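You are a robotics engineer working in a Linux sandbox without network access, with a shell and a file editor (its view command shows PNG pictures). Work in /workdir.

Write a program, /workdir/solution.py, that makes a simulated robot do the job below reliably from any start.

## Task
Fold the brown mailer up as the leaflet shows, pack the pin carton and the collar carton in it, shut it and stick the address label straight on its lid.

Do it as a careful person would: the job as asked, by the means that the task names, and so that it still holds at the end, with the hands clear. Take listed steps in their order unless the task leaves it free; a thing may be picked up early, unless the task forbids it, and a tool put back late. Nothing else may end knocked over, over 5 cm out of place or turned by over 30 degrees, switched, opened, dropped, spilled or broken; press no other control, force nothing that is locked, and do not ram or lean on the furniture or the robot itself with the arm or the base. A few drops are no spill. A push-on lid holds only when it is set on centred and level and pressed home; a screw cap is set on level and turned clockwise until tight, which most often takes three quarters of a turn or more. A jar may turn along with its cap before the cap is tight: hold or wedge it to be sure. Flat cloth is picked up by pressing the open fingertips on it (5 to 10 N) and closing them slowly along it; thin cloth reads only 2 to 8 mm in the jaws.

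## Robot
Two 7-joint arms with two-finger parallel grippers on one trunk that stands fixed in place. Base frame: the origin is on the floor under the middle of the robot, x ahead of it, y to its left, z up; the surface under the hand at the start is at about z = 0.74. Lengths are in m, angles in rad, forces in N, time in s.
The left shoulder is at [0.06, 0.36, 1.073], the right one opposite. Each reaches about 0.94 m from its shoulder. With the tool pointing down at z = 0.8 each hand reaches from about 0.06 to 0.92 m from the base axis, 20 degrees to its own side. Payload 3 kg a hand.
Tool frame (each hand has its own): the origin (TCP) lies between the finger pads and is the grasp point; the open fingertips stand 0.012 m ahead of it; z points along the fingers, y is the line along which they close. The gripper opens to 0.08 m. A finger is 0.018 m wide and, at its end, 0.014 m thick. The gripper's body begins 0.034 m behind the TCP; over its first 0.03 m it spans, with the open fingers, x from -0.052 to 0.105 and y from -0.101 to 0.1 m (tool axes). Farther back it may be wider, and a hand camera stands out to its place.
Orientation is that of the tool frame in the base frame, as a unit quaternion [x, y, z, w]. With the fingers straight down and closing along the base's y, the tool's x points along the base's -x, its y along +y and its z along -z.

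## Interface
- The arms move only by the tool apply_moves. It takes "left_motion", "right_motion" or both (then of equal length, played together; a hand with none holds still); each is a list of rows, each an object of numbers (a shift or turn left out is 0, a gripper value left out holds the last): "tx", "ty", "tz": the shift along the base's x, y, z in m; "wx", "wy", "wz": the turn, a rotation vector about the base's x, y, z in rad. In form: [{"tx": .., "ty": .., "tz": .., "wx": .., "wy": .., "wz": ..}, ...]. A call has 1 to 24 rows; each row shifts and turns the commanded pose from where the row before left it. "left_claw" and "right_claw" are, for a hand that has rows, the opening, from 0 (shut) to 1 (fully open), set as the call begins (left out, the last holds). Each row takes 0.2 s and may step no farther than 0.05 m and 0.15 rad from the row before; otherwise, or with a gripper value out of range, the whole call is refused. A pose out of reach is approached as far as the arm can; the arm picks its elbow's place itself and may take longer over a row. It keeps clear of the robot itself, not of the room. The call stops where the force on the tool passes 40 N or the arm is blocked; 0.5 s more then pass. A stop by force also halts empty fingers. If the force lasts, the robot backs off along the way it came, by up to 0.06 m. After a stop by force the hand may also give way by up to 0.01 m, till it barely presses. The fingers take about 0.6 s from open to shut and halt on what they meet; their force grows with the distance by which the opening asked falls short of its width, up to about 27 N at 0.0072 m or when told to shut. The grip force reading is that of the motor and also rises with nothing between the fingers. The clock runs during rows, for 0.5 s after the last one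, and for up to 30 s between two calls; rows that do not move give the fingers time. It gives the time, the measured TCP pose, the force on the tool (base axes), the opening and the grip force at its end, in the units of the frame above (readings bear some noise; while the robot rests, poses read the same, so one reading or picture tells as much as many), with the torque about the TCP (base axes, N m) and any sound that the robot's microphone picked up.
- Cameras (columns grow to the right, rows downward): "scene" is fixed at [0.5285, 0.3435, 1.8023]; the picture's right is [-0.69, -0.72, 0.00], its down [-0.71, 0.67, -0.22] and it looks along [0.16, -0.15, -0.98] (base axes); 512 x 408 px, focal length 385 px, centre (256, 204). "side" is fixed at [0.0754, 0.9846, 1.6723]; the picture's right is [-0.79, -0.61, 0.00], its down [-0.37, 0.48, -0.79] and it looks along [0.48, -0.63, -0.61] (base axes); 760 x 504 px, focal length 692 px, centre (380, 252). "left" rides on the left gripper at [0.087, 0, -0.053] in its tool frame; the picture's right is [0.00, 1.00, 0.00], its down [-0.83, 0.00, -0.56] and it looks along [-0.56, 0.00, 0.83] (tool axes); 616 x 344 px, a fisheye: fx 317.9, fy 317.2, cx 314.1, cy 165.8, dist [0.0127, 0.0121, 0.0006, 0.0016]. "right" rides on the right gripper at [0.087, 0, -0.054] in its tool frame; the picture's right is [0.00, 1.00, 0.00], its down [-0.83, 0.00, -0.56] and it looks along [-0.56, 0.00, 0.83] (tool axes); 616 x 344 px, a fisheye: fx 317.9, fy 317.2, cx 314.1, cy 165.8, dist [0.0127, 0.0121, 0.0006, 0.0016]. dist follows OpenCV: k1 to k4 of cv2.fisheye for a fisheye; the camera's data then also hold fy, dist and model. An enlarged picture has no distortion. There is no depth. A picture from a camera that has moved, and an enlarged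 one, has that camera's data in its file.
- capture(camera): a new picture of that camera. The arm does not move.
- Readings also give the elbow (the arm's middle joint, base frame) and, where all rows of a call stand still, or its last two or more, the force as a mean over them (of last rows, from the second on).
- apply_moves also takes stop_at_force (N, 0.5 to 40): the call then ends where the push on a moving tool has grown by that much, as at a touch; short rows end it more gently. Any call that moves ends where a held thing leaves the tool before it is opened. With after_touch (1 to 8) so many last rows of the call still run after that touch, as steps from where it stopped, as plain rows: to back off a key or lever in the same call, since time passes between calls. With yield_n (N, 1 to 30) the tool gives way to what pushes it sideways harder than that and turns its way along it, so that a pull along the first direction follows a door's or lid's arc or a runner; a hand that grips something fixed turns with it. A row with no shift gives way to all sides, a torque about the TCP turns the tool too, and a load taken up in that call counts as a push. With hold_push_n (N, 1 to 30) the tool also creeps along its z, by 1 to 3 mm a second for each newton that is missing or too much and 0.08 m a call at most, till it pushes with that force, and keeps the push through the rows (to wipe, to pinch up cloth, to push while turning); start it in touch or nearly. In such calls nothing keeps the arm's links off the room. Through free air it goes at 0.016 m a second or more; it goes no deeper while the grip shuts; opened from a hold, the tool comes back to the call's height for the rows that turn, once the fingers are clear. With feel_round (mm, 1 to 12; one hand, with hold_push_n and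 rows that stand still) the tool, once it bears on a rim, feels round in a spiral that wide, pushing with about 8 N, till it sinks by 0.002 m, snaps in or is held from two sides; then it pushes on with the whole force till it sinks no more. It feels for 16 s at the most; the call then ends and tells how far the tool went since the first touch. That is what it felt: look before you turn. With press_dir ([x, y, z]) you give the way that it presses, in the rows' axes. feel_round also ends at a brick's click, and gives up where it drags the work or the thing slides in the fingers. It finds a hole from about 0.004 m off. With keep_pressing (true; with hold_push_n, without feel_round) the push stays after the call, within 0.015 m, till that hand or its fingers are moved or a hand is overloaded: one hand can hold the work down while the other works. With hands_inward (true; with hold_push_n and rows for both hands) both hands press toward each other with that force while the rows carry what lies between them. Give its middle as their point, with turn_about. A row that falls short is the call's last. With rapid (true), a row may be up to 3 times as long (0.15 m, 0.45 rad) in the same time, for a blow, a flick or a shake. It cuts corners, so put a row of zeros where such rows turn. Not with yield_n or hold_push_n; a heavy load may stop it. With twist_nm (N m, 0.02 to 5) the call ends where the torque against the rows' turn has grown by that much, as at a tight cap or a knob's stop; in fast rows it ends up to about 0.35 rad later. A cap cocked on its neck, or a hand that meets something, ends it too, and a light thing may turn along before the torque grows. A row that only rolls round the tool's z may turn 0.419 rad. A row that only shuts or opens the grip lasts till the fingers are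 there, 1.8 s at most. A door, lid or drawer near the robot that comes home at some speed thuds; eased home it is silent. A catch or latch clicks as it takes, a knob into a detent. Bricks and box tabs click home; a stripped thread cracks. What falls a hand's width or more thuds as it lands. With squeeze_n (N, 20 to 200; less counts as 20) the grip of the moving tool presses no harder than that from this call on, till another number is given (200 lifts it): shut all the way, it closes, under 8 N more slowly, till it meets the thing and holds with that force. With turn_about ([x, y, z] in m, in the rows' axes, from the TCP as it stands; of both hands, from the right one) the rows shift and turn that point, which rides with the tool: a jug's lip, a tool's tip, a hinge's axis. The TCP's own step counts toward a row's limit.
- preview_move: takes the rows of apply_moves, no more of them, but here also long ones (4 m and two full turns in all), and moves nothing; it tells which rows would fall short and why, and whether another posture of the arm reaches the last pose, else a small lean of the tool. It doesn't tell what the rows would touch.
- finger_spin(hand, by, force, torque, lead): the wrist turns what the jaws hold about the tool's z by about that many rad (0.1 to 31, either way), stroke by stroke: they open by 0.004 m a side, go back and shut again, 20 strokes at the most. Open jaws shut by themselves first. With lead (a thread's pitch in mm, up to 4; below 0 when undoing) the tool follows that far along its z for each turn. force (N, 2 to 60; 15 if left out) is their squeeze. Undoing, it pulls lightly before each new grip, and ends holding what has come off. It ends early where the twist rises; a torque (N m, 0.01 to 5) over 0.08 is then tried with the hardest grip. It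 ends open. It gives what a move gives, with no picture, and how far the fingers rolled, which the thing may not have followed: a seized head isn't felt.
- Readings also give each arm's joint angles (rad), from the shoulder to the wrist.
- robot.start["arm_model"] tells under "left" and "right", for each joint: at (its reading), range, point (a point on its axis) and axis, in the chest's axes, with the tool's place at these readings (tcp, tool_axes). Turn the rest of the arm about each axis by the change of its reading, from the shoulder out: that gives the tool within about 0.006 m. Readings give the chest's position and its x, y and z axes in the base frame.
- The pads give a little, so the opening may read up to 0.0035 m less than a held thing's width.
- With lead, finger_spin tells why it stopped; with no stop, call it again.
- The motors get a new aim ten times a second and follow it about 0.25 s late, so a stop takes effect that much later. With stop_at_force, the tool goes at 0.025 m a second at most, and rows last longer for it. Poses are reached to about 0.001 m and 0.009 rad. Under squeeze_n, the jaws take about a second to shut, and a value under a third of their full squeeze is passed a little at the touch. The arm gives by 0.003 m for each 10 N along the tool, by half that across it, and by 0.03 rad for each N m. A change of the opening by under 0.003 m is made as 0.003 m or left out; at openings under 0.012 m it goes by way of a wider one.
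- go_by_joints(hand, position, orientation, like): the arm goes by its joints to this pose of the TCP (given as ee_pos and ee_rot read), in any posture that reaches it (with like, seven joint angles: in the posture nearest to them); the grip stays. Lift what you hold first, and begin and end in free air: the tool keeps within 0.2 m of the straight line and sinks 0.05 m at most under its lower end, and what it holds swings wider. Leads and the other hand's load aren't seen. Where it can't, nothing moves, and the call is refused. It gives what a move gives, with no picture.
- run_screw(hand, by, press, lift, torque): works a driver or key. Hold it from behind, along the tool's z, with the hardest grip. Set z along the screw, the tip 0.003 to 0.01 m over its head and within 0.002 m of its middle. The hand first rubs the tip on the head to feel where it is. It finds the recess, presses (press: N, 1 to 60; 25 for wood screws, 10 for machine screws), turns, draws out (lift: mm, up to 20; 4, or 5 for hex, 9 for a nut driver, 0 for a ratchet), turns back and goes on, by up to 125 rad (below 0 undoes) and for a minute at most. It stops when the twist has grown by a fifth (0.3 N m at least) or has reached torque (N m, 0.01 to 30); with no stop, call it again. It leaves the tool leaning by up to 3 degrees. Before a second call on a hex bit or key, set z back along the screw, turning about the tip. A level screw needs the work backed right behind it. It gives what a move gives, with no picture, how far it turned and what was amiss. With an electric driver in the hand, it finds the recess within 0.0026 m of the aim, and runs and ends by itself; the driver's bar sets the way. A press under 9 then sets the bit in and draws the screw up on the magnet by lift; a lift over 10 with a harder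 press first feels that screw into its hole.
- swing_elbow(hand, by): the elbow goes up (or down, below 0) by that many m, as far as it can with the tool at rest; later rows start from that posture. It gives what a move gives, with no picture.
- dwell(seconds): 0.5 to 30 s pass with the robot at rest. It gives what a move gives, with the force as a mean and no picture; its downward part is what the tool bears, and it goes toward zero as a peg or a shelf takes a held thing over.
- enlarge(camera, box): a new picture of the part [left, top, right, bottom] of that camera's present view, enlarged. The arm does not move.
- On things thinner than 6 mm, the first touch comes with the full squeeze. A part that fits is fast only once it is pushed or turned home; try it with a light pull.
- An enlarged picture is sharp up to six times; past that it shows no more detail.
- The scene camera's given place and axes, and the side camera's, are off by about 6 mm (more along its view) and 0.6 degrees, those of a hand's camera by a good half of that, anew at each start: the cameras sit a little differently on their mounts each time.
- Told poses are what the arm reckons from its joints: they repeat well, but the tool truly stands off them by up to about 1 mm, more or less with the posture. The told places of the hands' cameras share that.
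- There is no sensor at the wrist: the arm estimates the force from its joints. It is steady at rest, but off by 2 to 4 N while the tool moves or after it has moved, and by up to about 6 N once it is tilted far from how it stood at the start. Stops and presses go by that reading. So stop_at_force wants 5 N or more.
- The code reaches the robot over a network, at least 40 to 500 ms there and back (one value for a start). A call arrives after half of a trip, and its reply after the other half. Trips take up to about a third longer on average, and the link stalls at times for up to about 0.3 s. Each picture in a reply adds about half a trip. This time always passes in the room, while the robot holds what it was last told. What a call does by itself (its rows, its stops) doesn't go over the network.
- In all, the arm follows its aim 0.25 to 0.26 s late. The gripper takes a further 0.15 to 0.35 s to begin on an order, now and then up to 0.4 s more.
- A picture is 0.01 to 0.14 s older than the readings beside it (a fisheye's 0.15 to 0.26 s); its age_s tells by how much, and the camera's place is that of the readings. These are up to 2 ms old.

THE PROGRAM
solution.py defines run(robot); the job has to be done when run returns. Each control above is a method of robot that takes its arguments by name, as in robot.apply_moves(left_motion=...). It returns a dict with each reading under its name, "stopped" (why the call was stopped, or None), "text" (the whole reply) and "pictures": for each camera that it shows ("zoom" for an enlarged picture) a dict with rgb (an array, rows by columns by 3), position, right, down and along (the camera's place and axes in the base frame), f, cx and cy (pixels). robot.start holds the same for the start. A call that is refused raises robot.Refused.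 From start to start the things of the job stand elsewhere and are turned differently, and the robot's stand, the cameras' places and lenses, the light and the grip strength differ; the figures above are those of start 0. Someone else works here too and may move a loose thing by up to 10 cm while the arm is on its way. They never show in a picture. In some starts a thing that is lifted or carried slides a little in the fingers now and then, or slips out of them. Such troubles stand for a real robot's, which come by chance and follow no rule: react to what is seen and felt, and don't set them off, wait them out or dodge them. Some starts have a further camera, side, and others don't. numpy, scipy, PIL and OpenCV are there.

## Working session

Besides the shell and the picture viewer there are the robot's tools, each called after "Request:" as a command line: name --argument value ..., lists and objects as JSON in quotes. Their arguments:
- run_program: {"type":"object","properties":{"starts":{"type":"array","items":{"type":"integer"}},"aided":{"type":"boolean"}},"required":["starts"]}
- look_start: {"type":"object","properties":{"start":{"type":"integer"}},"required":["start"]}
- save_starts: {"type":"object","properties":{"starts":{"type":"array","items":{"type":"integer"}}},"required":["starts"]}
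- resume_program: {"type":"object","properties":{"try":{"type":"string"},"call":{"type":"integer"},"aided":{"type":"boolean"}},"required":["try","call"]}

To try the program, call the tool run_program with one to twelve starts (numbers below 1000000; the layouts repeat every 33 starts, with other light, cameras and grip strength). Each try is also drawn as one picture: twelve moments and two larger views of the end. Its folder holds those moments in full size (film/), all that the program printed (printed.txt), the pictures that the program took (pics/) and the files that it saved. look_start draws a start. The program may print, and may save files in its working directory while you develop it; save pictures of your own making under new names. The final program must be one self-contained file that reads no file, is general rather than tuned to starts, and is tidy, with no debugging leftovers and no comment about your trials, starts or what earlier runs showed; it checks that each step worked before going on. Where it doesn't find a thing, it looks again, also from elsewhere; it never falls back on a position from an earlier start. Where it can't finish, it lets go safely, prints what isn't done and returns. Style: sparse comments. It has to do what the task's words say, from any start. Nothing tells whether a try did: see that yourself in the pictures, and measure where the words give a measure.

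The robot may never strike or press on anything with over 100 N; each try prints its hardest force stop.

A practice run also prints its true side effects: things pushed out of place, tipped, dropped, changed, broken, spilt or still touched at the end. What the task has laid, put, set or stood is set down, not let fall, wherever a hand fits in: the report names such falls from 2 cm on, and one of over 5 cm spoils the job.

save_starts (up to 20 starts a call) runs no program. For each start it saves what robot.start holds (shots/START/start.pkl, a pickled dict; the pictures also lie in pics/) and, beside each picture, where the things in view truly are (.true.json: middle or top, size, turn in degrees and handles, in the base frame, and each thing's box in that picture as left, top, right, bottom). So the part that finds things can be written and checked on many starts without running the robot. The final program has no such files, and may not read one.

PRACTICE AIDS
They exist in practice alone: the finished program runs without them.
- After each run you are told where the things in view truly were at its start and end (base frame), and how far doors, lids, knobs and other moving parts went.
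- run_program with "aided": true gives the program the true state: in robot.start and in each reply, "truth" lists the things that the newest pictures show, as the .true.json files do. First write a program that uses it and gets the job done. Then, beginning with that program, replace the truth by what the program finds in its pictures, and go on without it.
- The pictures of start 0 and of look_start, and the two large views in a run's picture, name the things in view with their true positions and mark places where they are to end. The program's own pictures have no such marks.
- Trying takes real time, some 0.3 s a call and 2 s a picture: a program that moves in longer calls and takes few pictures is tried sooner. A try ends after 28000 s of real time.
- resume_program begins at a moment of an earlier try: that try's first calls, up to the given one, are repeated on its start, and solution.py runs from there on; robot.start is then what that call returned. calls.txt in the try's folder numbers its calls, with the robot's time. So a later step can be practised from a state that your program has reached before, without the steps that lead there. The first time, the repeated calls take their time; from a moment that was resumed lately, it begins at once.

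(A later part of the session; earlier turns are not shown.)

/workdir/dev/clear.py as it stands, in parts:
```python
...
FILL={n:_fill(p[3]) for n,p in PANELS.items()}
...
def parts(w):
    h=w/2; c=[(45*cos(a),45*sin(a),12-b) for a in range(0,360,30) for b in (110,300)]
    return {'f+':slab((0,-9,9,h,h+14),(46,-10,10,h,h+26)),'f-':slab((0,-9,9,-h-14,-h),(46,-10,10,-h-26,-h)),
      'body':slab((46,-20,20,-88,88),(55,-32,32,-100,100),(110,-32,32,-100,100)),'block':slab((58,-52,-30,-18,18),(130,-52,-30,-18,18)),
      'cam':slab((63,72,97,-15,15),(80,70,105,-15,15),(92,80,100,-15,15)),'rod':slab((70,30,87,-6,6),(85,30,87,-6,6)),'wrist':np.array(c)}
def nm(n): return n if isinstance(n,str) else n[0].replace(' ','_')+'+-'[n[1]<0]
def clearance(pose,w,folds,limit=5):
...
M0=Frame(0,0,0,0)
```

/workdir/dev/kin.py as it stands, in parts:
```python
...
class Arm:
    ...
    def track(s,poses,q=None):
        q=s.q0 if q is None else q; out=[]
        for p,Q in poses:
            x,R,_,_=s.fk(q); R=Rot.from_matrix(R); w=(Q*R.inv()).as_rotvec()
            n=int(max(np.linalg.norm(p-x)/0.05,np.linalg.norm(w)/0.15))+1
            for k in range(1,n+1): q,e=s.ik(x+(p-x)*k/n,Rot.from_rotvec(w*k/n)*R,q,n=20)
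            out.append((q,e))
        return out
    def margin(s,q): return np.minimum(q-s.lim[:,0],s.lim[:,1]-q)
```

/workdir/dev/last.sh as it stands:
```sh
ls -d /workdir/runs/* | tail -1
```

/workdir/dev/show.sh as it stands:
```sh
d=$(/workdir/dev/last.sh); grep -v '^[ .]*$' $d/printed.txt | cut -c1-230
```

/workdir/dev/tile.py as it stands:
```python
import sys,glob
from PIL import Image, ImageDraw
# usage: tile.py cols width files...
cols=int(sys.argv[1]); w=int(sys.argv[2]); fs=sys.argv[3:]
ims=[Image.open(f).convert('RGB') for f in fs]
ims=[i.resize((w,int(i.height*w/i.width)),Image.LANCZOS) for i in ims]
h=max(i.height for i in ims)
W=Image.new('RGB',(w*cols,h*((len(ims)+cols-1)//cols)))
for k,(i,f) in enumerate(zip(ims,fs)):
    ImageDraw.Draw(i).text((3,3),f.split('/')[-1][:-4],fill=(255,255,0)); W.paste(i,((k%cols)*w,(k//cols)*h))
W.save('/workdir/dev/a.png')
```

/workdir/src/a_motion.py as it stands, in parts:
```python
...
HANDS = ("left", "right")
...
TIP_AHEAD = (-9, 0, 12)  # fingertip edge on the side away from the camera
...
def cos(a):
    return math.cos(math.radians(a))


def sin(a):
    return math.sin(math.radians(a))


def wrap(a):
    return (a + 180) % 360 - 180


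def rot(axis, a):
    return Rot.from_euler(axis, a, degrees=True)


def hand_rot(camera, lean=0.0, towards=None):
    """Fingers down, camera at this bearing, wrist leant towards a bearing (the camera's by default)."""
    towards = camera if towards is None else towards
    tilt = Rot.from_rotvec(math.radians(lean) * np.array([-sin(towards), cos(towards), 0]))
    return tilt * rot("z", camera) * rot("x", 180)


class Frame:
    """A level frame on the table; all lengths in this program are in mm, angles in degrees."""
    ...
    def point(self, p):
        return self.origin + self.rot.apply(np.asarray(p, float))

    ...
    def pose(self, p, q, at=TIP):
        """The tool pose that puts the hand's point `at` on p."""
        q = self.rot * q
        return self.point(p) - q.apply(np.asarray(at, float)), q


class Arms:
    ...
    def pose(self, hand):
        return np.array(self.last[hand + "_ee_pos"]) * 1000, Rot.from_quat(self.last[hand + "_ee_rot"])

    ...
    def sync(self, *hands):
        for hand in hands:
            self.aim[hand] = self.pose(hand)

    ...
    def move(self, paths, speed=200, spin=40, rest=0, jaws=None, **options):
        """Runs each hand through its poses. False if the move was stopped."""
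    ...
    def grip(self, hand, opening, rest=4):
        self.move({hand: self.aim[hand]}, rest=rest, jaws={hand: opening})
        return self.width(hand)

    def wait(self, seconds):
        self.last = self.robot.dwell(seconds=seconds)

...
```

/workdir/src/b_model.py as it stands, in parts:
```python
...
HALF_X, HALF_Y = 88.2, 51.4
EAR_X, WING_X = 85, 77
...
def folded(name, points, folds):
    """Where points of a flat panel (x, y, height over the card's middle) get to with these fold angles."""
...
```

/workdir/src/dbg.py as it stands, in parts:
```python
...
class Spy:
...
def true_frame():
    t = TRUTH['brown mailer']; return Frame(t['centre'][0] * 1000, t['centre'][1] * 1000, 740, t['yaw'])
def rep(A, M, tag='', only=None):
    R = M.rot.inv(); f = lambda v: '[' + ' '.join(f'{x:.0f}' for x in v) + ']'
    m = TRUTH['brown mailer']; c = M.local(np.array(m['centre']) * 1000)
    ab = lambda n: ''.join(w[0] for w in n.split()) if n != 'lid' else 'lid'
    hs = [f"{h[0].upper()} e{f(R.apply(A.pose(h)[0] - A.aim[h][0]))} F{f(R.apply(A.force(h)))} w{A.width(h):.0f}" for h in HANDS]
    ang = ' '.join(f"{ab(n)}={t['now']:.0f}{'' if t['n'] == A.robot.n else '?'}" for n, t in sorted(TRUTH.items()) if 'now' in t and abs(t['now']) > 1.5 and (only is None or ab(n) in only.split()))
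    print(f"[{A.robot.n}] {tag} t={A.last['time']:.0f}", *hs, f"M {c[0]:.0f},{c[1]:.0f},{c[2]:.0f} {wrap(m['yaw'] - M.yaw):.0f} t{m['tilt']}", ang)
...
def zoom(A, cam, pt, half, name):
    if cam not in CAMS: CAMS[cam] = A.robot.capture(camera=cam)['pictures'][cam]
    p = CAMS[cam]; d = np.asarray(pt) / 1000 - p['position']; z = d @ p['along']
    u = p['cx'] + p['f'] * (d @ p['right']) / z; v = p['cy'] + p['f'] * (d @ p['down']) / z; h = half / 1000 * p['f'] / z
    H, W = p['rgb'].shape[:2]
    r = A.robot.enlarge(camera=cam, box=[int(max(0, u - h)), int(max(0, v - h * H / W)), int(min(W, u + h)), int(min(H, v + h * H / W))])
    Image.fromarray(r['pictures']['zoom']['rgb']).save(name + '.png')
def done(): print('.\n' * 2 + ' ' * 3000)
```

```bash
cd /workdir; cat > /tmp/t.py <<'E'
exec(open('/workdir/dev/clear.py').read())
sys.path.insert(0,'/workdir/dev')
from kin import Arm
for h,ys in (('left',(100,300,500)),('right',(-100,100,300))):
  a=Arm(h)
  for y in ys:
    for x in (480,680):
      out=[]
      for sg in (1,-1):
        poses=[(np.array([x,y,800])/1000,hand_rot(180+sg*k)) for k in range(0,271,15)]
        r=a.track(poses); ok=[k*15 for k,(q,e) in enumerate(r) if e<1e-3 and a.margin(q).min()>0.02]
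        m=0
        for k in range(0,271,15):
            if k in ok: m=k
            else: break
        out.append(180+sg*m)
      print(h,x,y,'q7 at 180',r[0][0][6].round(2),'bearing range',out[::-1])
E
python3 /tmp/t.py
```

```text
left 480 100 q7 at 180 0.72 bearing range [-90, 255]
left 680 100 q7 at 180 0.5 bearing range [-75, 270]
left 480 300 q7 at 180 0.19 bearing range [-60, 300]
left 680 300 q7 at 180 0.14 bearing range [-60, 300]
left 480 500 q7 at 180 -0.41 bearing range [-30, 330]
left 680 500 q7 at 180 -0.26 bearing range [-30, 330]
right 480 -100 q7 at 180 0.66 bearing range [90, 450]
right 680 -100 q7 at 180 0.46 bearing range [90, 435]
right 480 100 q7 at 180 0.98 bearing range [120, 450]
right 680 100 q7 at 180 0.7 bearing range [105, 435]
right 480 300 q7 at 180 1.09 bearing range [135, 450]
right 680 300 q7 at 180 0.82 bearing range [180, 180]
```

```bash
cd /workdir; cat > src/w3.py <<'E'


SIDE_HAND = {1: "right", -1: "left"}


def wall_pinch(M, s, z=44):
    """Across the front wall, from its end on side s."""
    return M.pose([s * 50, -HALF_Y - 1, z], hand_rot(90 - 90 * s, 35))


def take_wall(A, M, s):
    hand = SIDE_HAND[s]
    A.move({hand: wall_pinch(M, s, 130)}, jaws={hand: 40})
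    A.move({hand: wall_pinch(M, s)}, speed=80, rest=1)
    return A.grip(hand, 0, rest=5)


def leave_wall(A, M, s):
    hand = SIDE_HAND[s]
    A.grip(hand, 30)
    A.move({hand: wall_pinch(M, s, 150)})


def turn_box(A, M, F):
    frames = [Frame(*(M.origin + (F.origin - M.origin) * t), M.yaw + wrap(F.yaw - M.yaw) * t) for t in np.linspace(0, 1, 10)[1:]]
    A.move({"left": [wall_pinch(G, -1, 45) for G in frames]}, speed=60, spin=25, rest=2)


def fold_ear(A, M, s, end, peak=160):
    """end is 1 for the back ear, -1 for the front ear."""
    hand = SIDE_HAND[s]

    def behind(a, r=37, z=None):
        lean = np.interp(a, [0, 30, 90, 120], [45, 42, 25, 20]) if end > 0 else 0
        z = (34 if end > 0 else 24) + (z or 0)
        off = 1.5 + 7 * abs(sin(a)) + 9 * abs(cos(a))
        p = [s * (EAR_X + r * cos(a) + off * sin(a)), end * (HALF_Y + 1 - r * sin(a) + off * cos(a)), z]
        return M.pose(p, hand_rot(-90, lean), (0, s * 47, 12))

    tag = ('r' if s > 0 else 'l') + ('b' if end > 0 else 'f') + 'e'
    only = 'fw bw lid ' + tag
    if end > 0:
        p, q = behind(-25)
        path = [(p + M.rot.apply([0, -70, 110]), q), (p + M.rot.apply([0, -30, 45]), q), (p + M.rot.apply([0, 0, 10]), q)]
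        A.move({hand: path[0]}, jaws={hand: 80}); A.move({hand: path[1:]}, speed=50)
    else:
        A.move({hand: behind(-35, z=90)}, jaws={hand: 80}); A.move({hand: behind(-35)}, speed=80)
    rep(A, M, 'start', only)
    for lo, hi in ((-15, 15), (30, 60), (75, 105), (120, 140), (150, peak)):
        A.move({hand: [behind(a) for a in np.linspace(lo, hi, 3)]}, speed=40); rep(A, M, f'{hi}', only)
    A.wait(4); rep(A, M, 'held', only)
    zoom(A, 'side', M.point([0, 0, 50]), 200, 'z' + tag)
    A.move({hand: [behind(a) for a in range(peak - 15, 64, -15)]}, speed=50); rep(A, M, 'back', only)
    p, q = behind(65)
    A.move({hand: (p + M.rot.apply([0, -40 * (end > 0), 110]), q)}); rep(A, M, 'free', only)
E
cat > src/r.py <<'E'


def run(robot):
    A = Arms(Spy(robot)); A.wait(0.5); M = true_frame()
    A.move({"right": Frame(0, 0, 0, 0).pose([480, -200, 1000], hand_rot(180))})
    A.move({"left": Frame(0, 0, 0, 0).pose([450, 350, 1020], hand_rot(180))})
    A.move({"left": wall_pinch(M, -1, 260)})
    print(take_wall(A, M, -1)); rep(A, M, 'pinched')
    F = Frame(570, 170, 740, -90)
    turn_box(A, M, F); rep(A, F, 'turned')
    M = true_frame()
    fold_ear(A, M, 1, 1)
    fold_ear(A, M, 1, -1)
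    zoom(A, 'side', M.point([0, 0, 50]), 200, 'zz')
    done()
E
cat > dev/build.sh <<'E'
cd /workdir; cat src/a_motion.py src/b_model.py src/dbg.py src/w*.py src/r.py > solution.py; python3 -m py_compile solution.py
E
bash dev/build.sh
```

```text
(no output)
```

Request:
resume_program --try "021_start8" --call 56 --aided true

```text
start 8: the program ran to its end; ended at 220 s after 32 calls; force stops 0; side effects: pk box front is still touched; picture: runs/022_start8/film.png
truly, at the start (base frame, m): brown mailer middle [0.588, 0.051, 0.741], turned -1.0 degrees; pin carton middle [0.532, 0.484, 0.75], turned -138.0 degrees; brown mailer inside top [0.588, 0.055, 0.743], turned -1.0 degrees; collar carton middle [0.434, 0.456, 0.749], turned 104.0 degrees; address label middle [0.576, -0.245, 0.815], turned -90.0 degrees; brown mailer left front ear middle [0.479, -0.029, 0.741], turned to -0.0 degrees (shut 90.0, open 0.0); brown mailer tuck flap middle [0.592, 0.293, 0.741], turned to -0.0 degrees (shut 90.0, open 0.0); brown mailer front wall middle [0.587, -0.031, 0.741], turned to 0.0 degrees (shut 90.0, open 0.0); brown mailer left outer wall middle [0.468, 0.053, 0.741], turned to -0.0 degrees (shut 90.0, open 0.0); brown mailer left wall top middle [0.433, 0.054, 0.741], turned to -0.0 degrees (shut 90.0, open 0.0); brown mailer left lid wing middle [0.49, 0.217, 0.741], turned to 0.0 degrees (shut 90.0, open 0.0); brown mailer lid middle [0.59, 0.216, 0.741], turned to -0.0 degrees (shut 90.0, open 0.0); brown mailer left inner wall middle [0.399, 0.054, 0.741], turned to -0.0 degrees (shut 90.0, open 0.0); brown mailer right front ear middle [0.694, -0.032, 0.741], turned to -0.0 degrees (shut 90.0, open 0.0); brown mailer left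 back ear middle [0.482, 0.134, 0.741], turned to 0.0 degrees (shut 90.0, open 0.0); label feeder middle [0.621, -0.245, 0.777], turned -90.0 degrees
truly, at the end (base frame, m): brown mailer middle [0.57, 0.13, 0.743], turned -22.0 degrees; pin carton middle [0.532, 0.484, 0.75], turned -138.0 degrees; brown mailer inside top [0.572, 0.134, 0.745], turned -22.0 degrees; collar carton middle [0.434, 0.456, 0.749], turned 104.0 degrees; address label middle [0.576, -0.245, 0.815], turned -90.0 degrees; brown mailer left front ear middle [0.45, 0.115, 0.775], turned to -18.7 degrees (shut 90.0, open 0.0); brown mailer front wall middle [0.551, 0.082, 0.775], turned to 88.9 degrees (shut 90.0, open 0.0); brown mailer left outer wall middle [0.459, 0.174, 0.744], turned to 0.1 degrees (shut 90.0, open 0.0); brown mailer left wall top middle [0.426, 0.187, 0.744], turned to -0.4 degrees (shut 90.0, open 0.0); brown mailer back wall middle [0.594, 0.189, 0.771], turned to 69.2 degrees (shut 90.0, open 0.0); brown mailer left back ear middle [0.496, 0.232, 0.769], turned to -12.5 degrees (shut 90.0, open 0.0); brown mailer right front ear middle [0.636, 0.073, 0.774], turned to 97.5 degrees (shut 90.0, open 0.0); brown mailer right lid wing middle [0.698, 0.18, 0.846], turned to 0.0 degrees (shut 90.0, open 0.0); brown mailer right wall top middle [0.714, 0.073, 0.743], turned to 0.1 degrees (shut 90.0, open 0.0); brown mailer right inner wall middle [0.746, 0.061, 0.743], turned to -0.0 degrees (shut 90.0, open 0.0); brown mailer right outer wall middle [0.682, 0.086, 0.743], turned to 0.7 degrees (shut 90.0, open 0.0)
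truly, parts that move: brown mailer left front ear turns from 90 (shut) to 0 (open) degrees: -0 at the start, -41.4 to 0.1 on the way, -18.7 at the end; brown mailer tuck flap turns from 90 (shut) to 0 (open) degrees: -0 at the start, -0 to 38.4 on the way, 17.2 at the end; brown mailer front wall turns from 90 (shut) to 0 (open) degrees: 0 at the start, 0 to 150.4 on the way, 88.9 at the end; brown mailer left outer wall turns from 90 (shut) to 0 (open) degrees: -0 at the start, -1.1 to 0.5 on the way, 0.1 at the end; brown mailer left wall top turns from 90 (shut) to 0 (open) degrees: -0 at the start, -0.5 to 0.4 on the way, -0.4 at the end; brown mailer left lid wing turns from 90 (shut) to 0 (open) degrees: 0 at the start, 0 to 0.1 on the way, 0 at the end; brown mailer lid turns from 90 (shut) to 0 (open) degrees: -0 at the start, -0.1 to 12.3 on the way, 0.3 at the end; brown mailer left inner wall turns from 90 (shut) to 0 (open) degrees: -0 at the start, -0 to 1 on the way, 0.9 at the end
```

```bash
cd /workdir; bash dev/show.sh; d=$(bash dev/last.sh); python3 dev/tile.py 2 700 $d/zrbe.png $d/zrfe.png $d/zz.png $d/film/03*
```

```text
2.9
[7] pinched t=165 L e[-0 1 -1] F[0 1 2] w3 R e[-0 -0 1] F[1 0 -1] w70 M -1,-0,2 0 t0 bw=85 fw=90 lbe=-13 lfe=-19 rbe=-13? rfe=-19 tf=17
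   [8]> left hand out of reach, approached as far as the arm can: row 4 (row 4: joint 3, 6 at its end (1 is at the shoulder); short by 0.006 m and 0.052 rad)
[8] turned t=167 L e[125 -17 1] F[-1 -1 -1] w3 R e[0 -0 1] F[-0 1 -1] w70 M 40,-0,3 68 t1 bw=84 fw=89 lbe=-13 lfe=-19 rbe=-13? rfe=-19 tf=17
[10] start t=175 L e[30 -122 1] F[-1 1 -1] w3 R e[1 -0 2] F[-0 -1 3] w80 M -0,1,3 1 t1 bw=62 fw=89 rbe=-11
[11] 15 t=178 L e[30 -122 1] F[-2 1 -1] w3 R e[-0 -1 -0] F[-2 -1 2] w80 M 0,0,3 1 t1 bw=66 fw=89 rbe=-11
[12] 60 t=180 L e[30 -122 1] F[-1 1 -1] w3 R e[1 -1 0] F[0 -1 3] w80 M 0,0,3 1 t1 bw=66 fw=89 rbe=-11
[13] 105 t=182 L e[30 -122 1] F[-1 1 -1] w3 R e[1 -1 1] F[-1 -0 1] w80 M 0,0,3 1 t1 bw=66 fw=89 rbe=-11
[14] 140 t=183 L e[30 -122 1] F[-1 1 -1] w3 R e[0 -1 -0] F[-0 -2 -0] w80 M 0,0,3 0 t1 bw=66 fw=89 rbe=-11
[15] 160 t=185 L e[30 -122 1] F[-1 1 -1] w3 R e[0 -2 0] F[0 -1 1] w80 M 0,0,3 0 t1 bw=66 fw=89 rbe=-11
[16] held t=190 L e[30 -122 1] F[-2 1 -1] w3 R e[0 -2 0] F[0 -1 1] w80 M 0,0,3 0 t1 bw=66 fw=89 rbe=-11
[19] back t=194 L e[30 -122 1] F[-2 0 -1] w3 R e[1 -2 0] F[-1 -2 2] w80 M 0,0,3 0 t1 bw=66 fw=89 rbe=-11
[20] free t=196 L e[30 -122 1] F[-2 0 -1] w3 R e[0 -2 0] F[-1 -2 2] w80 M 0,0,3 0 t1 bw=66 fw=89 rbe=-11?
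[22] start t=200 L e[30 -122 1] F[-2 -0 -1] w3 R e[1 -1 0] F[0 -1 -2] w80 M 0,0,3 0 t1 bw=66 fw=89 rfe=-19
[23] 15 t=202 L e[30 -121 1] F[-1 2 -0] w3 R e[0 -1 0] F[1 -3 1] w80 M -0,1,3 1 t1 bw=66 fw=89 rfe=10
[24] 60 t=204 L e[30 -122 1] F[-2 1 -2] w3 R e[1 -1 1] F[0 -2 1] w80 M -2,1,3 1 t1 bw=68 fw=89 rfe=68
[25] 105 t=206 L e[30 -122 1] F[-2 -0 -1] w3 R e[0 -1 0] F[2 -1 0] w80 M -0,1,3 1 t1 bw=69 fw=89 rfe=127
[26] 140 t=208 L e[30 -122 1] F[-2 -1 -1] w3 R e[1 -1 1] F[1 1 0] w80 M 0,0,3 0 t1 bw=69 fw=89 rfe=150
[27] 160 t=209 L e[30 -122 1] F[-1 -1 -1] w3 R e[0 -0 0] F[-1 -0 0] w80 M 0,0,3 0 t1 bw=69 fw=89 rfe=166
[28] held t=214 L e[30 -122 1] F[-1 -1 -2] w3 R e[1 -1 0] F[-1 -0 0] w80 M 0,0,3 0 t1 bw=69 fw=89 rfe=166
[30] back t=218 L e[30 -122 1] F[-2 -0 -1] w3 R e[-0 -1 1] F[1 -1 2] w80 M 0,0,3 0 t1 bw=69 fw=89 rfe=98
[31] free t=219 L e[30 -122 1] F[-1 0 -2] w3 R e[0 -1 0] F[-1 0 -2] w80 M 0,0,3 0 t1 bw=69 fw=89 rfe=98
```

View /workdir/dev/a.png

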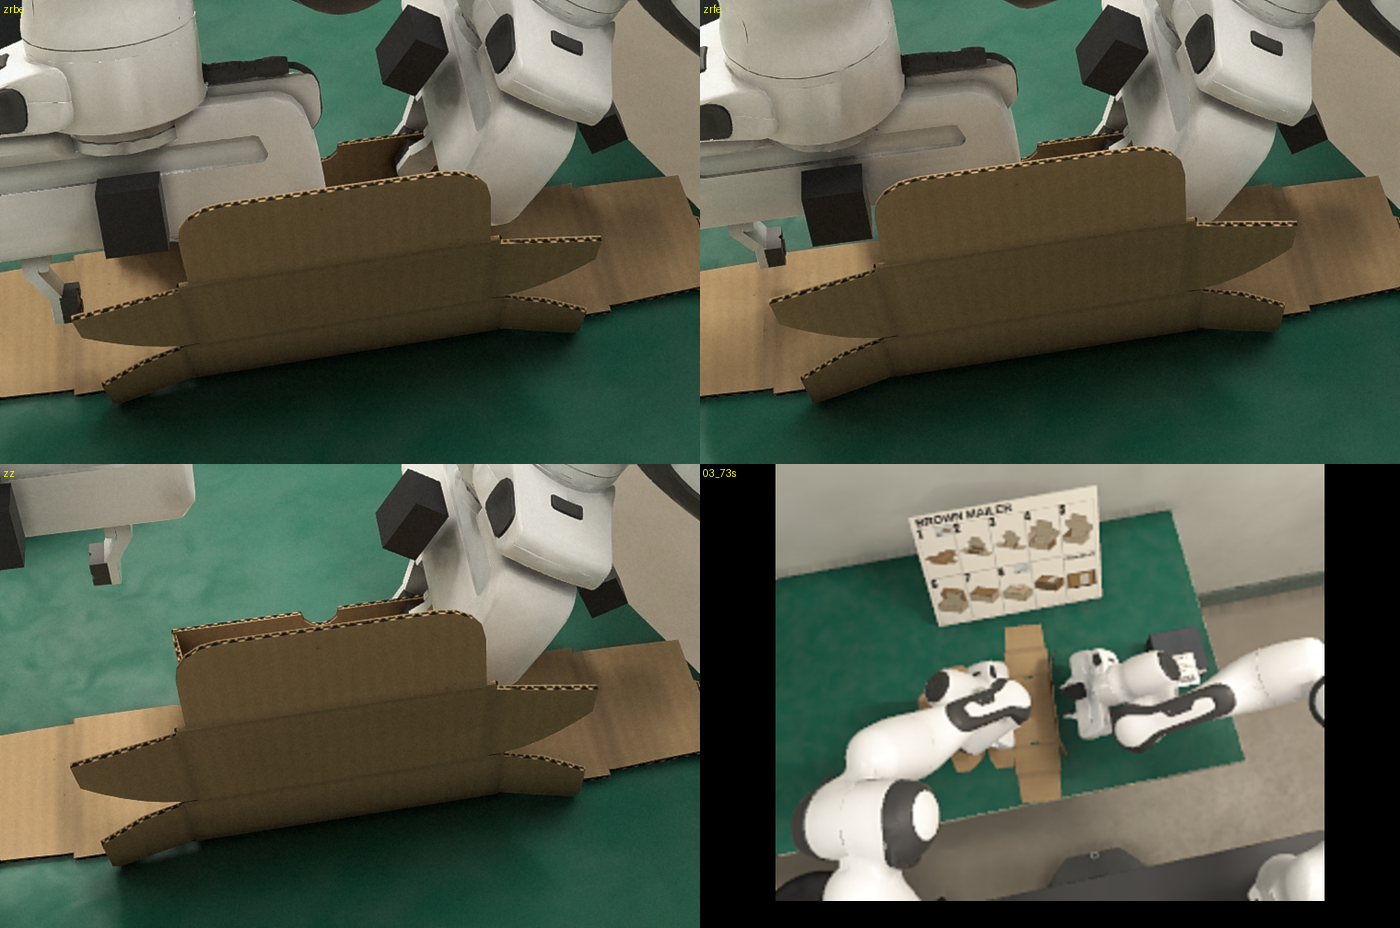

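```bash
cd /workdir; ls runs/022_start8/pics | head -5; cat > /tmp/t.py <<'E'
exec(open('/workdir/dev/clear.py').read())
import itertools
def minclear(pose,w,L,skip):
    p,q=pose; best=(99,'')
    Ri=q.inv()
    for k,(V,E) in PARTS[w].items():
        z=(q.apply(V)+p)[:,2].min()-3
        best=min(best,(z,k+'/table'))
        for n,X in L.items():
            if (k,n) in skip: continue
            d=(Ri.apply(X-p)@E[:,:3].T+E[:,3]).max(1).min()-1.5
            best=min(best,(d,k+'/'+nm(n)))
    return best
PARTS={w:{k:(V,ConvexHull(V).equations) for k,V in parts(w).items()} for w in (0,80)}
for a in (-20,10,40,70,100,130,155):
    F={'front':90,'back':88,'tuck':17,('front ear',1):-19,('back ear',1):a}
    L={n:folded(n,FILL[n][::3],F) for n in ('front','back','lid',('wing',1),('front ear',1),('back ear',1))}
    res=[]
    for w,b,l,z in itertools.product((0,80),(30,0,-20,-45,-70,-90),(20,30,40),(30,42)):
      for fs in ((-1,1) if w else (0,)):
        q=hand_rot(b,l); n=np.array([sin(a),cos(a),0]); d=np.array([cos(a),-sin(a),0])
        V=PARTS[w]['f+'][0][:4] if fs>0 else PARTS[w]['f-'][0][:4] if fs<0 else np.r_[PARTS[w]['f+'][0][:4],PARTS[w]['f-'][0][:4]]
        at=V[np.argmin(q.apply(V)@n+1e-3*q.apply(V)@d)]
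        p=np.array([85,52.4,z])+38*d+1.5*n
        skip={(k,('back ear',1)) for k in (['f+','f-'] if fs==0 else ['f+' if fs>0 else 'f-'])}
        c=minclear(M0.pose(p,q,at),w,L,skip); res.append((round(c[0]),w,fs,b,l,z,c[1]))
    res.sort(reverse=True); print(a)
    for w in (0,80): print('   ',[r for r in res if r[1]==w][:5])
E
time python3 /tmp/t.py
```

```text
101_side.json
101_side.png
102_zoom.json
102_zoom.png
115_zoom.json
-20
    [(6, 0, 0, 30, 40, 42, 'block/wing+'), (6, 0, 0, 30, 40, 30, 'block/wing+'), (3, 0, 0, 30, 30, 30, 'block/wing+'), (2, 0, 0, 30, 30, 42, 'block/wing+'), (0, 0, 0, 0, 40, 30, 'body/wing+')]
    [(16, 80, 1, 30, 40, 42, 'body/wing+'), (12, 80, 1, 30, 30, 30, 'body/wing+'), (7, 80, 1, 30, 40, 30, 'cam/table'), (6, 80, 1, 30, 30, 42, 'body/wing+'), (6, 80, -1, 30, 40, 30, 'block/wing+')]
10
    [(0, 0, 0, 0, 40, 30, 'block/wing+'), (-3, 0, 0, 30, 40, 30, 'block/wing+'), (-3, 0, 0, -70, 40, 42, 'block/wing+'), (-4, 0, 0, 0, 40, 42, 'block/wing+'), (-4, 0, 0, -70, 40, 30, 'block/wing+')]
    [(12, 80, 1, 0, 40, 42, 'body/wing+'), (12, 80, -1, 0, 40, 42, 'body/wing+'), (10, 80, 1, -90, 40, 42, 'body/wing+'), (9, 80, 1, 30, 40, 42, 'body/wing+'), (9, 80, 1, -70, 40, 30, 'body/wing+')]
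40
    [(4, 0, 0, -70, 40, 42, 'body/front'), (1, 0, 0, -20, 40, 30, 'block/wing+'), (1, 0, 0, -90, 30, 42, 'block/wing+'), (-1, 0, 0, -45, 40, 42, 'block/wing+'), (-2, 0, 0, -20, 40, 42, 'block/wing+')]
    [(19, 80, 1, -90, 40, 42, 'block/wing+'), (15, 80, 1, -90, 40, 30, 'body/front'), (15, 80, 1, -90, 30, 42, 'body/wing+'), (15, 80, 1, -90, 30, 30, 'body/wing+'), (10, 80, 1, -70, 40, 42, 'block/wing+')]
70
    [(7, 0, 0, -90, 30, 42, 'cam/front_ear+'), (5, 0, 0, -20, 40, 42, 'body/wing+'), (4, 0, 0, -45, 30, 42, 'body/front_ear+'), (4, 0, 0, -70, 20, 42, 'block/wing+'), (4, 0, 0, -90, 40, 42, 'cam/front_ear+')]
    [(10, 80, 1, -90, 30, 42, 'block/wing+'), (9, 80, -1, -90, 30, 42, 'block/wing+'), (7, 80, 1, -90, 40, 42, 'cam/front_ear+'), (7, 80, 1, -90, 30, 30, 'cam/front_ear+'), (7, 80, -1, -90, 40, 42, 'rod/front')]
100
    [(14, 0, 0, -90, 20, 42, 'block/lid'), (8, 0, 0, -90, 20, 30, 'body/front'), (6, 0, 0, -70, 20, 42, 'block/wing+'), (4, 0, 0, -90, 30, 42, 'body/front'), (2, 0, 0, -45, 30, 42, 'body/front')]
    [(15, 80, -1, -90, 20, 42, 'block/lid'), (14, 80, 1, -90, 20, 42, 'block/wing+'), (8, 80, 1, -90, 20, 30, 'body/front'), (8, 80, -1, -90, 20, 30, 'body/front'), (4, 80, 1, -90, 30, 42, 'body/front')]
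130
    [(10, 0, 0, -90, 30, 42, 'body/front'), (8, 0, 0, -90, 20, 42, 'block/wing+'), (8, 0, 0, -90, 20, 30, 'block/wing+'), (2, 0, 0, -70, 30, 42, 'cam/front_ear+'), (2, 0, 0, -90, 30, 30, 'rod/front')]
    [(10, 80, 1, -90, 30, 42, 'body/front'), (10, 80, -1, -90, 30, 42, 'body/front'), (9, 80, -1, -90, 20, 42, 'block/lid'), (9, 80, -1, -90, 20, 30, 'block/lid'), (8, 80, 1, -90, 20, 42, 'block/wing+')]
155
    [(6, 0, 0, -90, 30, 42, 'rod/front'), (-1, 0, 0, -90, 20, 42, 'block/lid'), (-1, 0, 0, -90, 20, 30, 'block/lid'), (-4, 0, 0, -90, 40, 42, 'rod/front'), (-4, 0, 0, -90, 30, 30, 'rod/front')]
    [(6, 80, -1, -90, 30, 42, 'rod/front'), (3, 80, 1, -90, 30, 42, 'cam/front_ear+'), (2, 80, -1, -70, 30, 42, 'body/front'), (0, 80, -1, -90, 20, 30, 'block/lid'), (-1, 80, 1, -70, 40, 42, 'cam/front_ear+')]
real	0m1.910s
user	0m1.928s
sys	0m0.048s
```

```bash
cd /workdir; python3 - <<'E'
import re
s=open('src/dbg.py').read()
s+='''def joints(A, tag=''):
    print(tag, *[h[0].upper() + ' ' + ' '.join(f'{v:.2f}' for v in A.last[h + '_joint angles']) for h in HANDS])
'''
open('src/dbg.py','w').write(s)
s=open('src/w3.py').read()
i=s.index('def fold_ear')
s=s[:i]+'''def start_back_ear(A, M, s):
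    hand = SIDE_HAND[s]
    pose = lambda u, y, z=34: M.pose([s * u, y, z], hand_rot(90 - 90 * s, 40), TIP_AHEAD)
    A.move({hand: pose(190, 36, 130)}, jaws={hand: 80})
    A.move({hand: [pose(150, 36), pose(114, 36)]}, speed=80); rep(A, M, 'in')
    A.move({hand: pose(114, 20)}, speed=30); rep(A, M, '20')
    A.move({hand: [pose(112, 10), pose(100, -8)]}, speed=30, jaws={hand: 40}); rep(A, M, 'pushed')
    A.wait(2)
    A.move({hand: [pose(112, 5), pose(150, 5), pose(190, 0, 130)]}, speed=80); rep(A, M, 'out')


def fold_ear(A, M, s, end, peak=150):
    """end is 1 for the back ear, -1 for the front ear."""
    hand = SIDE_HAND[s]

    def behind(a, r=37, z=None):
        lean = np.interp(a, [10, 40, 70, 100], [40, 36, 30, 24]) if end > 0 else 0
        z = (38 if end > 0 else 24) + (z or 0)
        off = 1.5 + 7 * abs(sin(a)) + 9 * abs(cos(a))
        p = [s * (EAR_X + r * cos(a) + off * sin(a)), end * (HALF_Y + 1 - r * sin(a) + off * cos(a)), z]
        return M.pose(p, hand_rot(-90, lean), (0, s * 47, 12))

    tag = ('r' if s > 0 else 'l') + ('b' if end > 0 else 'f') + 'e'
    only = 'fw bw lid ' + tag
    first = 10 if end > 0 else -35
    p, q = behind(first)
    A.move({hand: (p + M.rot.apply([s * 30, -20, 100]), q)}, jaws={hand: 80})
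    A.move({hand: [(p + M.rot.apply([s * 20, 0, 0]), q), (p, q)] if end > 0 else (p, q)}, speed=80)
    rep(A, M, 'start', only)
    for lo, hi in ((-15, 15), (30, 60), (75, 105), (120, 135), (142, peak)):
        if hi > first + 5:
            A.move({hand: [behind(a) for a in np.linspace(lo, hi, 3)]}, speed=40); rep(A, M, f'{hi}', only)
    A.wait(4); rep(A, M, 'held', only)
    zoom(A, 'side', M.point([0, 0, 50]), 200, 'z' + tag)
    A.move({hand: [behind(a) for a in range(peak - 15, 59, -15)]}, speed=50); rep(A, M, 'back', only)
    p, q = behind(60)
    A.move({hand: (p + M.rot.apply([s * 30, -20 * (end > 0), 110]), q)}); rep(A, M, 'free', only)
'''
open('src/w3.py','w').write(s)
E
cat > src/r.py <<'E'


def home(A, hand):
    s = 1 if hand == "left" else -1
    r = A.robot.go_by_joints(hand=hand, position=[0.48, s * 0.36, 1.03], orientation=[0, 1, 0, 0], like=[0, -0.1, 0, 2.4, 0, 0.85, 0])
    A.last = r; A.sync(hand); print(r['text'][:200].replace('\n', '|'))


def run(robot):
    A = Arms(Spy(robot)); A.wait(0.5); M = true_frame(); joints(A)
    A.move({"right": Frame(0, 0, 0, 0).pose([480, -200, 1000], hand_rot(180))})
    A.move({"left": Frame(0, 0, 0, 0).pose([450, 350, 1020], hand_rot(180))}); joints(A)
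    home(A, "left"); home(A, "right"); joints(A)
    A.move({"left": wall_pinch(M, -1, 260)}); joints(A)
    print(take_wall(A, M, -1)); rep(A, M, 'pinched'); joints(A)
    F = Frame(570, 170, 740, -90)
    turn_box(A, M, F); rep(A, F, 'turned'); joints(A)
    M = true_frame()
    start_back_ear(A, M, 1); joints(A)
    fold_ear(A, M, 1, 1, 160); joints(A)
    fold_ear(A, M, 1, -1)
    zoom(A, 'side', M.point([0, 0, 50]), 200, 'zz')
    done()
E
bash dev/build.sh
cat > /tmp/t.py <<'E'
exec(open('/workdir/dev/clear.py').read())
F={'front':90,'back':86,'tuck':17,('front ear',1):-19,('back ear',1):-13}
pose = lambda u, y, z=34: M0.pose([u, y, z], hand_rot(0, 40), TIP_AHEAD)
for u,y,w,a in ((150,36,80,-13),(114,36,80,-13),(114,20,80,-10),(112,10,40,35),(100,-8,40,65)):
    F['back ear',1]=a; print(u,y,w,a,clearance(pose(u,y),w,F,8))
E
python3 /tmp/t.py
```

```text
150 36 80 -13 
114 36 80 -13 block/wing+:3
114 20 80 -10 f-/back_ear+:-4
112 10 40 35 f-/back_ear+:-3 body/wing+:8
100 -8 40 65 f-/back_ear+:-4 body/wing+:-1
```

```bash
cd /workdir; sed -i 's/hand_rot(90 - 90 \* s, 40), TIP_AHEAD)/hand_rot(90 - 90 * s, 40, 90 - 105 * s), TIP_AHEAD)/; s/pose(100, -8)/pose(104, -6)/; s/z=34: M.pose(\[s \* u/z=28: M.pose([s * u/' src/w3.py; sed -i 's/hand_rot(0, 40)/hand_rot(0,40,-15)/; s/(100,-8,40,65)/(104,-6,40,60)/; s/z=34/z=28/' /tmp/t.py; python3 /tmp/t.py; bash dev/build.sh
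```

```text
150 36 80 -13 f+/inner+:3 f+/top+:5 f+/table:8 cam/table:8
114 36 80 -13 f+/outer+:3 f-/back_ear+:6 body/front_ear+:7 f+/table:8 cam/table:8
114 20 80 -10 f-/back_ear+:-7 f+/outer+:3 body/front_ear+:7 f+/table:8 cam/table:8
112 10 40 35 f-/back_ear+:-3 f+/outer+:6 body/front_ear+:7 body/wing+:7 cam/table:8
104 -6 40 60 f-/back_ear+:-2 body/wing+:0 body/front_ear+:5 f+/front_ear+:6 f+/outer+:6 cam/inner+:7 cam/table:8
```

Request:
resume_program --try "021_start8" --call 56 --aided true

```text
start 8: the program ran to its end; ended at 237 s after 39 calls; force stops 0; side effects: pk box front is still touched; picture: runs/023_start8/film.png
truly, at the start (base frame, m): brown mailer middle [0.588, 0.051, 0.741], turned -1.0 degrees; pin carton middle [0.532, 0.484, 0.75], turned -138.0 degrees; brown mailer inside top [0.588, 0.055, 0.743], turned -1.0 degrees; collar carton middle [0.434, 0.456, 0.749], turned 104.0 degrees; address label middle [0.576, -0.245, 0.815], turned -90.0 degrees; brown mailer left front ear middle [0.479, -0.029, 0.741], turned to -0.0 degrees (shut 90.0, open 0.0); brown mailer tuck flap middle [0.592, 0.293, 0.741], turned to -0.0 degrees (shut 90.0, open 0.0); brown mailer front wall middle [0.587, -0.031, 0.741], turned to 0.0 degrees (shut 90.0, open 0.0); brown mailer left outer wall middle [0.468, 0.053, 0.741], turned to -0.0 degrees (shut 90.0, open 0.0); brown mailer left wall top middle [0.433, 0.054, 0.741], turned to -0.0 degrees (shut 90.0, open 0.0); brown mailer left lid wing middle [0.49, 0.217, 0.741], turned to 0.0 degrees (shut 90.0, open 0.0); brown mailer lid middle [0.59, 0.216, 0.741], turned to -0.0 degrees (shut 90.0, open 0.0); brown mailer left inner wall middle [0.399, 0.054, 0.741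], turned to -0.0 degrees (shut 90.0, open 0.0); brown mailer right front ear middle [0.694, -0.032, 0.741], turned to -0.0 degrees (shut 90.0, open 0.0); brown mailer left back ear middle [0.482, 0.134, 0.741], turned to 0.0 degrees (shut 90.0, open 0.0); label feeder middle [0.621, -0.245, 0.777], turned -90.0 degrees
truly, at the end (base frame, m): brown mailer middle [0.569, 0.171, 0.742], turned -90.0 degrees; pin carton middle [0.532, 0.484, 0.75], turned -138.0 degrees; brown mailer inside top [0.573, 0.171, 0.743], turned -90.0 degrees; collar carton middle [0.434, 0.456, 0.749], turned 104.0 degrees; address label middle [0.576, -0.245, 0.815], turned -90.0 degrees; brown mailer front wall middle [0.517, 0.171, 0.773], turned to 89.4 degrees (shut 90.0, open 0.0); brown mailer left outer wall middle [0.568, 0.291, 0.742], turned to 0.2 degrees (shut 90.0, open 0.0); brown mailer left wall top middle [0.568, 0.326, 0.742], turned to -0.4 degrees (shut 90.0, open 0.0); brown mailer back wall middle [0.625, 0.171, 0.773], turned to 82.4 degrees (shut 90.0, open 0.0); brown mailer left back ear middle [0.629, 0.278, 0.771], turned to -12.5 degrees (shut 90.0, open 0.0); brown mailer left lid wing middle [0.636, 0.271, 0.853], turned to 0.0 degrees (shut 90.0, open 0.0); brown mailer lid middle [0.636, 0.171, 0.853], turned to -0.1 degrees (shut 90.0, open 0.0); brown mailer left inner wall middle [0.568, 0.36, 0.743], turned to 0.9 degrees (shut 90.0, open 0.0); brown mailer right front ear middle [0.511, 0.064, 0.772], turned to -18.7 degrees (shut 90.0, open 0.0); brown mailer right inner wall middle [0.57, -0.018, 0.742], turned to -0.0 degrees (shut 90.0, open 0.0); brown mailer right back ear middle [0.606, 0.075, 0.774], turned to 58.6 degrees (shut 90.0, open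 0.0)
truly, parts that move: brown mailer left front ear turns from 90 (shut) to 0 (open) degrees: -0 at the start, -18.8 to -0 on the way, -18.7 at the end; brown mailer tuck flap turns from 90 (shut) to 0 (open) degrees: -0 at the start, -0 to 17.2 on the way, 17.2 at the end; brown mailer front wall turns from 90 (shut) to 0 (open) degrees: 0 at the start, 0 to 89.9 on the way, 89.4 at the end; brown mailer left outer wall turns from 90 (shut) to 0 (open) degrees: -0 at the start, -0 to 0.3 on the way, 0.2 at the end; brown mailer left wall top turns from 90 (shut) to 0 (open) degrees: -0 at the start, -0.4 to -0 on the way, -0.4 at the end; brown mailer left lid wing turns from 90 (shut) to 0 (open) degrees: 0 at the start, 0 to 0 on the way, 0 at the end; brown mailer lid turns from 90 (shut) to 0 (open) degrees: -0 at the start, -0.1 to 0.3 on the way, -0.1 at the end; brown mailer left inner wall turns from 90 (shut) to 0 (open) degrees: -0 at the start, -0 to 1 on the way, 0.9 at the end
```

```bash
cd /workdir; bash dev/show.sh; d=$(bash dev/last.sh); python3 dev/tile.py 2 600 $d/zrbe.png $d/zrfe.png $d/zz.png $d/film/11*
```

```text
 L -0.46 0.23 0.51 2.29 -0.18 0.66 -1.47 R 1.14 0.49 -0.15 2.08 -0.91 0.50 1.90
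 L -0.50 -0.50 0.51 2.62 0.29 0.98 -0.21 R 0.62 -0.23 -0.26 2.48 -0.07 0.88 0.42
time: 158.0|left_ee_pos: [0.4798, 0.3598, 1.0299]|left_ee_rot: [0.002, 1.0, -0.001, -0.003]|left_contact_force: [0.2, 0.8, -0.1]|left_ft_torque: [-0.07, 0.2, 0.13]|left_grip_width: 0.0395|left_grasp_f
time: 160.2|left_ee_pos: [0.4796, 0.3598, 1.03]|left_ee_rot: [0.002, 1.0, -0.001, -0.003]|left_contact_force: [0.3, 1.7, 0.1]|left_ft_torque: [-0.06, 0.27, 0.16]|left_grip_width: 0.0395|left_grasp_for
 L -0.01 -0.33 0.01 2.54 0.01 0.94 -0.01 R 0.01 -0.34 -0.01 2.55 0.00 0.93 -0.00
 L -0.33 -0.15 0.86 2.52 -0.76 0.23 1.19 R 0.01 -0.34 -0.01 2.55 0.00 0.93 -0.00
2.9
[9] pinched t=169 L e[-1 -0 0] F[-1 0 -0] w3 R e[1 -0 0] F[-0 -0 -1] w70 M -1,-1,2 0 t0 bw=86 fw=90 lbe=-13 lfe=-19 rbe=-13? rfe=-19 tf=17
 L -0.46 0.78 0.98 2.33 -2.11 0.78 2.07 R 0.01 -0.34 -0.01 2.54 0.00 0.93 -0.00
[10] turned t=174 L e[-0 -1 -0] F[-0 -2 0] w3 R e[0 0 0] F[2 1 -1] w70 M -1,-1,2 0 t0 bw=83 fw=90 lbe=-13 lfe=-19 rbe=-13? rfe=-19 tf=17
 L -0.55 0.90 0.60 1.87 -2.85 -0.57 1.20 R 0.01 -0.34 -0.01 2.54 0.00 0.93 -0.00
[12] in t=181 L e[0 -1 -0] F[0 -2 -0] w3 R e[1 0 -0] F[-1 -3 1] w80 M 0,0,2 0 t0 bw=83 fw=90 lbe=-13? lfe=-19 rbe=-13 rfe=-19 tf=17?
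[13] 20 t=182 L e[0 -1 -0] F[-0 -2 -1] w3 R e[1 -0 0] F[1 -1 3] w80 M -0,-1,2 0 t0 bw=87 fw=90 lbe=-13 lfe=-19 rbe=-2 rfe=-19 tf=17?
[14] pushed t=184 L e[-0 -1 -0] F[-1 -3 -1] w3 R e[-0 -0 0] F[-0 -0 2] w40 M -0,-1,2 0 t0 bw=91 fw=90 lbe=-12 lfe=-19 rbe=63 rfe=-19 tf=17?
[16] out t=190 L e[-0 -1 -0] F[0 -1 -1] w3 R e[1 -0 0] F[2 1 2] w40 M 0,0,2 1 t0 bw=86 fw=90 lbe=-12 lfe=-19 rbe=63? rfe=-19? tf=17?
 L -0.55 0.90 0.60 1.87 -2.84 -0.57 1.20 R 0.22 0.41 0.35 2.17 1.38 0.33 -2.34
[18] start t=196 L e[-1 -1 0] F[-2 -2 0] w3 R e[1 1 2] F[5 -5 4] w79 M -1,0,2 1 t0 bw=81 fw=89 rbe=46
[19] 60 t=198 L e[-0 -1 0] F[-1 -2 0] w3 R e[1 0 -0] F[1 -4 1] w80 M 0,0,2 0 t0 bw=91 fw=90 rbe=63
   [20]> right hand out of reach, approached as far as the arm can: row 4 (row 4: joint 5, 6 at its end (1 is at the shoulder); short by 0.004 m and 0.017 rad)
[20] 105 t=200 L e[-1 -1 0] F[-1 -1 -0] w3 R e[12 1 -1] F[1 -2 0] w80 M 0,0,2 0 t0 bw=90 fw=90 rbe=85
   [21]> right hand out of reach, approached as far as the arm can: row 3 (row 3: joint 5, 6 at its end (1 is at the shoulder); short by 0.006 m and 0.017 rad)
[21] 135 t=201 L e[-1 -1 0] F[-2 -2 -0] w3 R e[23 -2 -1] F[2 -1 1] w80 M 0,0,2 0 t0 bw=90 fw=90 rbe=95
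   [22]> right hand out of reach, approached as far as the arm can: row 2 (row 2: joint 5, 6 at its end (1 is at the shoulder); short by 0.007 m and 0.0 rad)
[22] 160 t=203 L e[-1 -1 0] F[-2 -2 -1] w3 R e[33 -12 -1] F[1 -2 -0] w80 M 0,0,2 0 t0 bw=89 fw=90 rbe=102
[23] held t=208 L e[-1 -1 0] F[-2 -1 -1] w3 R e[33 -12 -1] F[1 -1 -0] w80 M 0,0,2 0 t0 bw=89 fw=90 rbe=102
[26] back t=212 L e[-0 -1 0] F[-0 -1 -1] w3 R e[32 -12 -1] F[-0 -3 1] w80 M 0,0,2 0 t0 bw=86 fw=89 rbe=59
[27] free t=213 L e[-0 -1 0] F[-1 -1 -1] w3 R e[32 -12 -2] F[0 -2 -0] w80 M 0,0,2 0 t0 bw=85 fw=89 rbe=59?
 L -0.55 0.90 0.60 1.87 -2.84 -0.57 1.19 R 1.10 0.57 -0.37 1.87 2.46 -0.38 -1.71
   [28]> right hand out of reach, approached as far as the arm can: row 3 (row 3: joint 5, 6 at its end (1 is at the shoulder); short by 0.024 m and 0.14 rad)
[29] start t=217 L e[0 -1 0] F[-1 -1 -1] w3 R e[36 38 8] F[0 -1 2] w80 M 0,0,2 0 t0 bw=84 fw=89 rfe=-19
[30] 15 t=219 L e[-0 -1 0] F[-1 -1 -1] w3 R e[36 38 8] F[-1 -1 -0] w80 M 0,0,2 0 t0 bw=84 fw=89 rfe=-19
[31] 60 t=222 L e[-0 -1 0] F[-1 -1 -0] w3 R e[37 37 8] F[1 -2 -0] w80 M 0,0,2 0 t0 bw=83 fw=89 rfe=-19
   [32]> right hand out of reach, approached as far as the arm can: row 1 (row 1: joint 5, 6 at its end (1 is at the shoulder); short by 0.006 m and 0.0 rad)
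[32] 105 t=223 L e[-0 -1 0] F[-1 -1 -1] w3 R e[64 25 8] F[1 -2 -0] w80 M 0,0,2 0 t0 bw=83 fw=89 rfe=-19
[33] 135 t=225 L e[-0 -1 0] F[-1 -1 -0] w3 R e[66 23 7] F[1 -3 1] w80 M 0,0,2 0 t0 bw=83 fw=89 rfe=-19
   [34]> right hand out of reach, approached as far as the arm can: row 1 (row 1: joint 5, 6 at its end (1 is at the shoulder); short by 0.006 m and 0.017 rad)
[34] 150 t=226 L e[-0 -1 0] F[-1 -0 -1] w3 R e[74 29 7] F[1 -3 1] w80 M 0,0,2 0 t0 bw=83 fw=89 rfe=-19
[35] held t=231 L e[-0 -1 0] F[-1 -1 -0] w3 R e[74 29 7] F[1 -3 1] w80 M 0,0,2 0 t0 bw=83 fw=89 rfe=-19
[37] back t=234 L e[-0 -1 0] F[-1 -1 -1] w3 R e[74 29 7] F[-0 -2 0] w80 M 0,0,2 0 t0 bw=83 fw=89 rfe=-19
[38] free t=236 L e[-0 -1 -0] F[-1 -0 -1] w3 R e[75 28 5] F[1 -3 -2] w80 M 0,0,2 0 t0 bw=82 fw=89 rfe=-19
```

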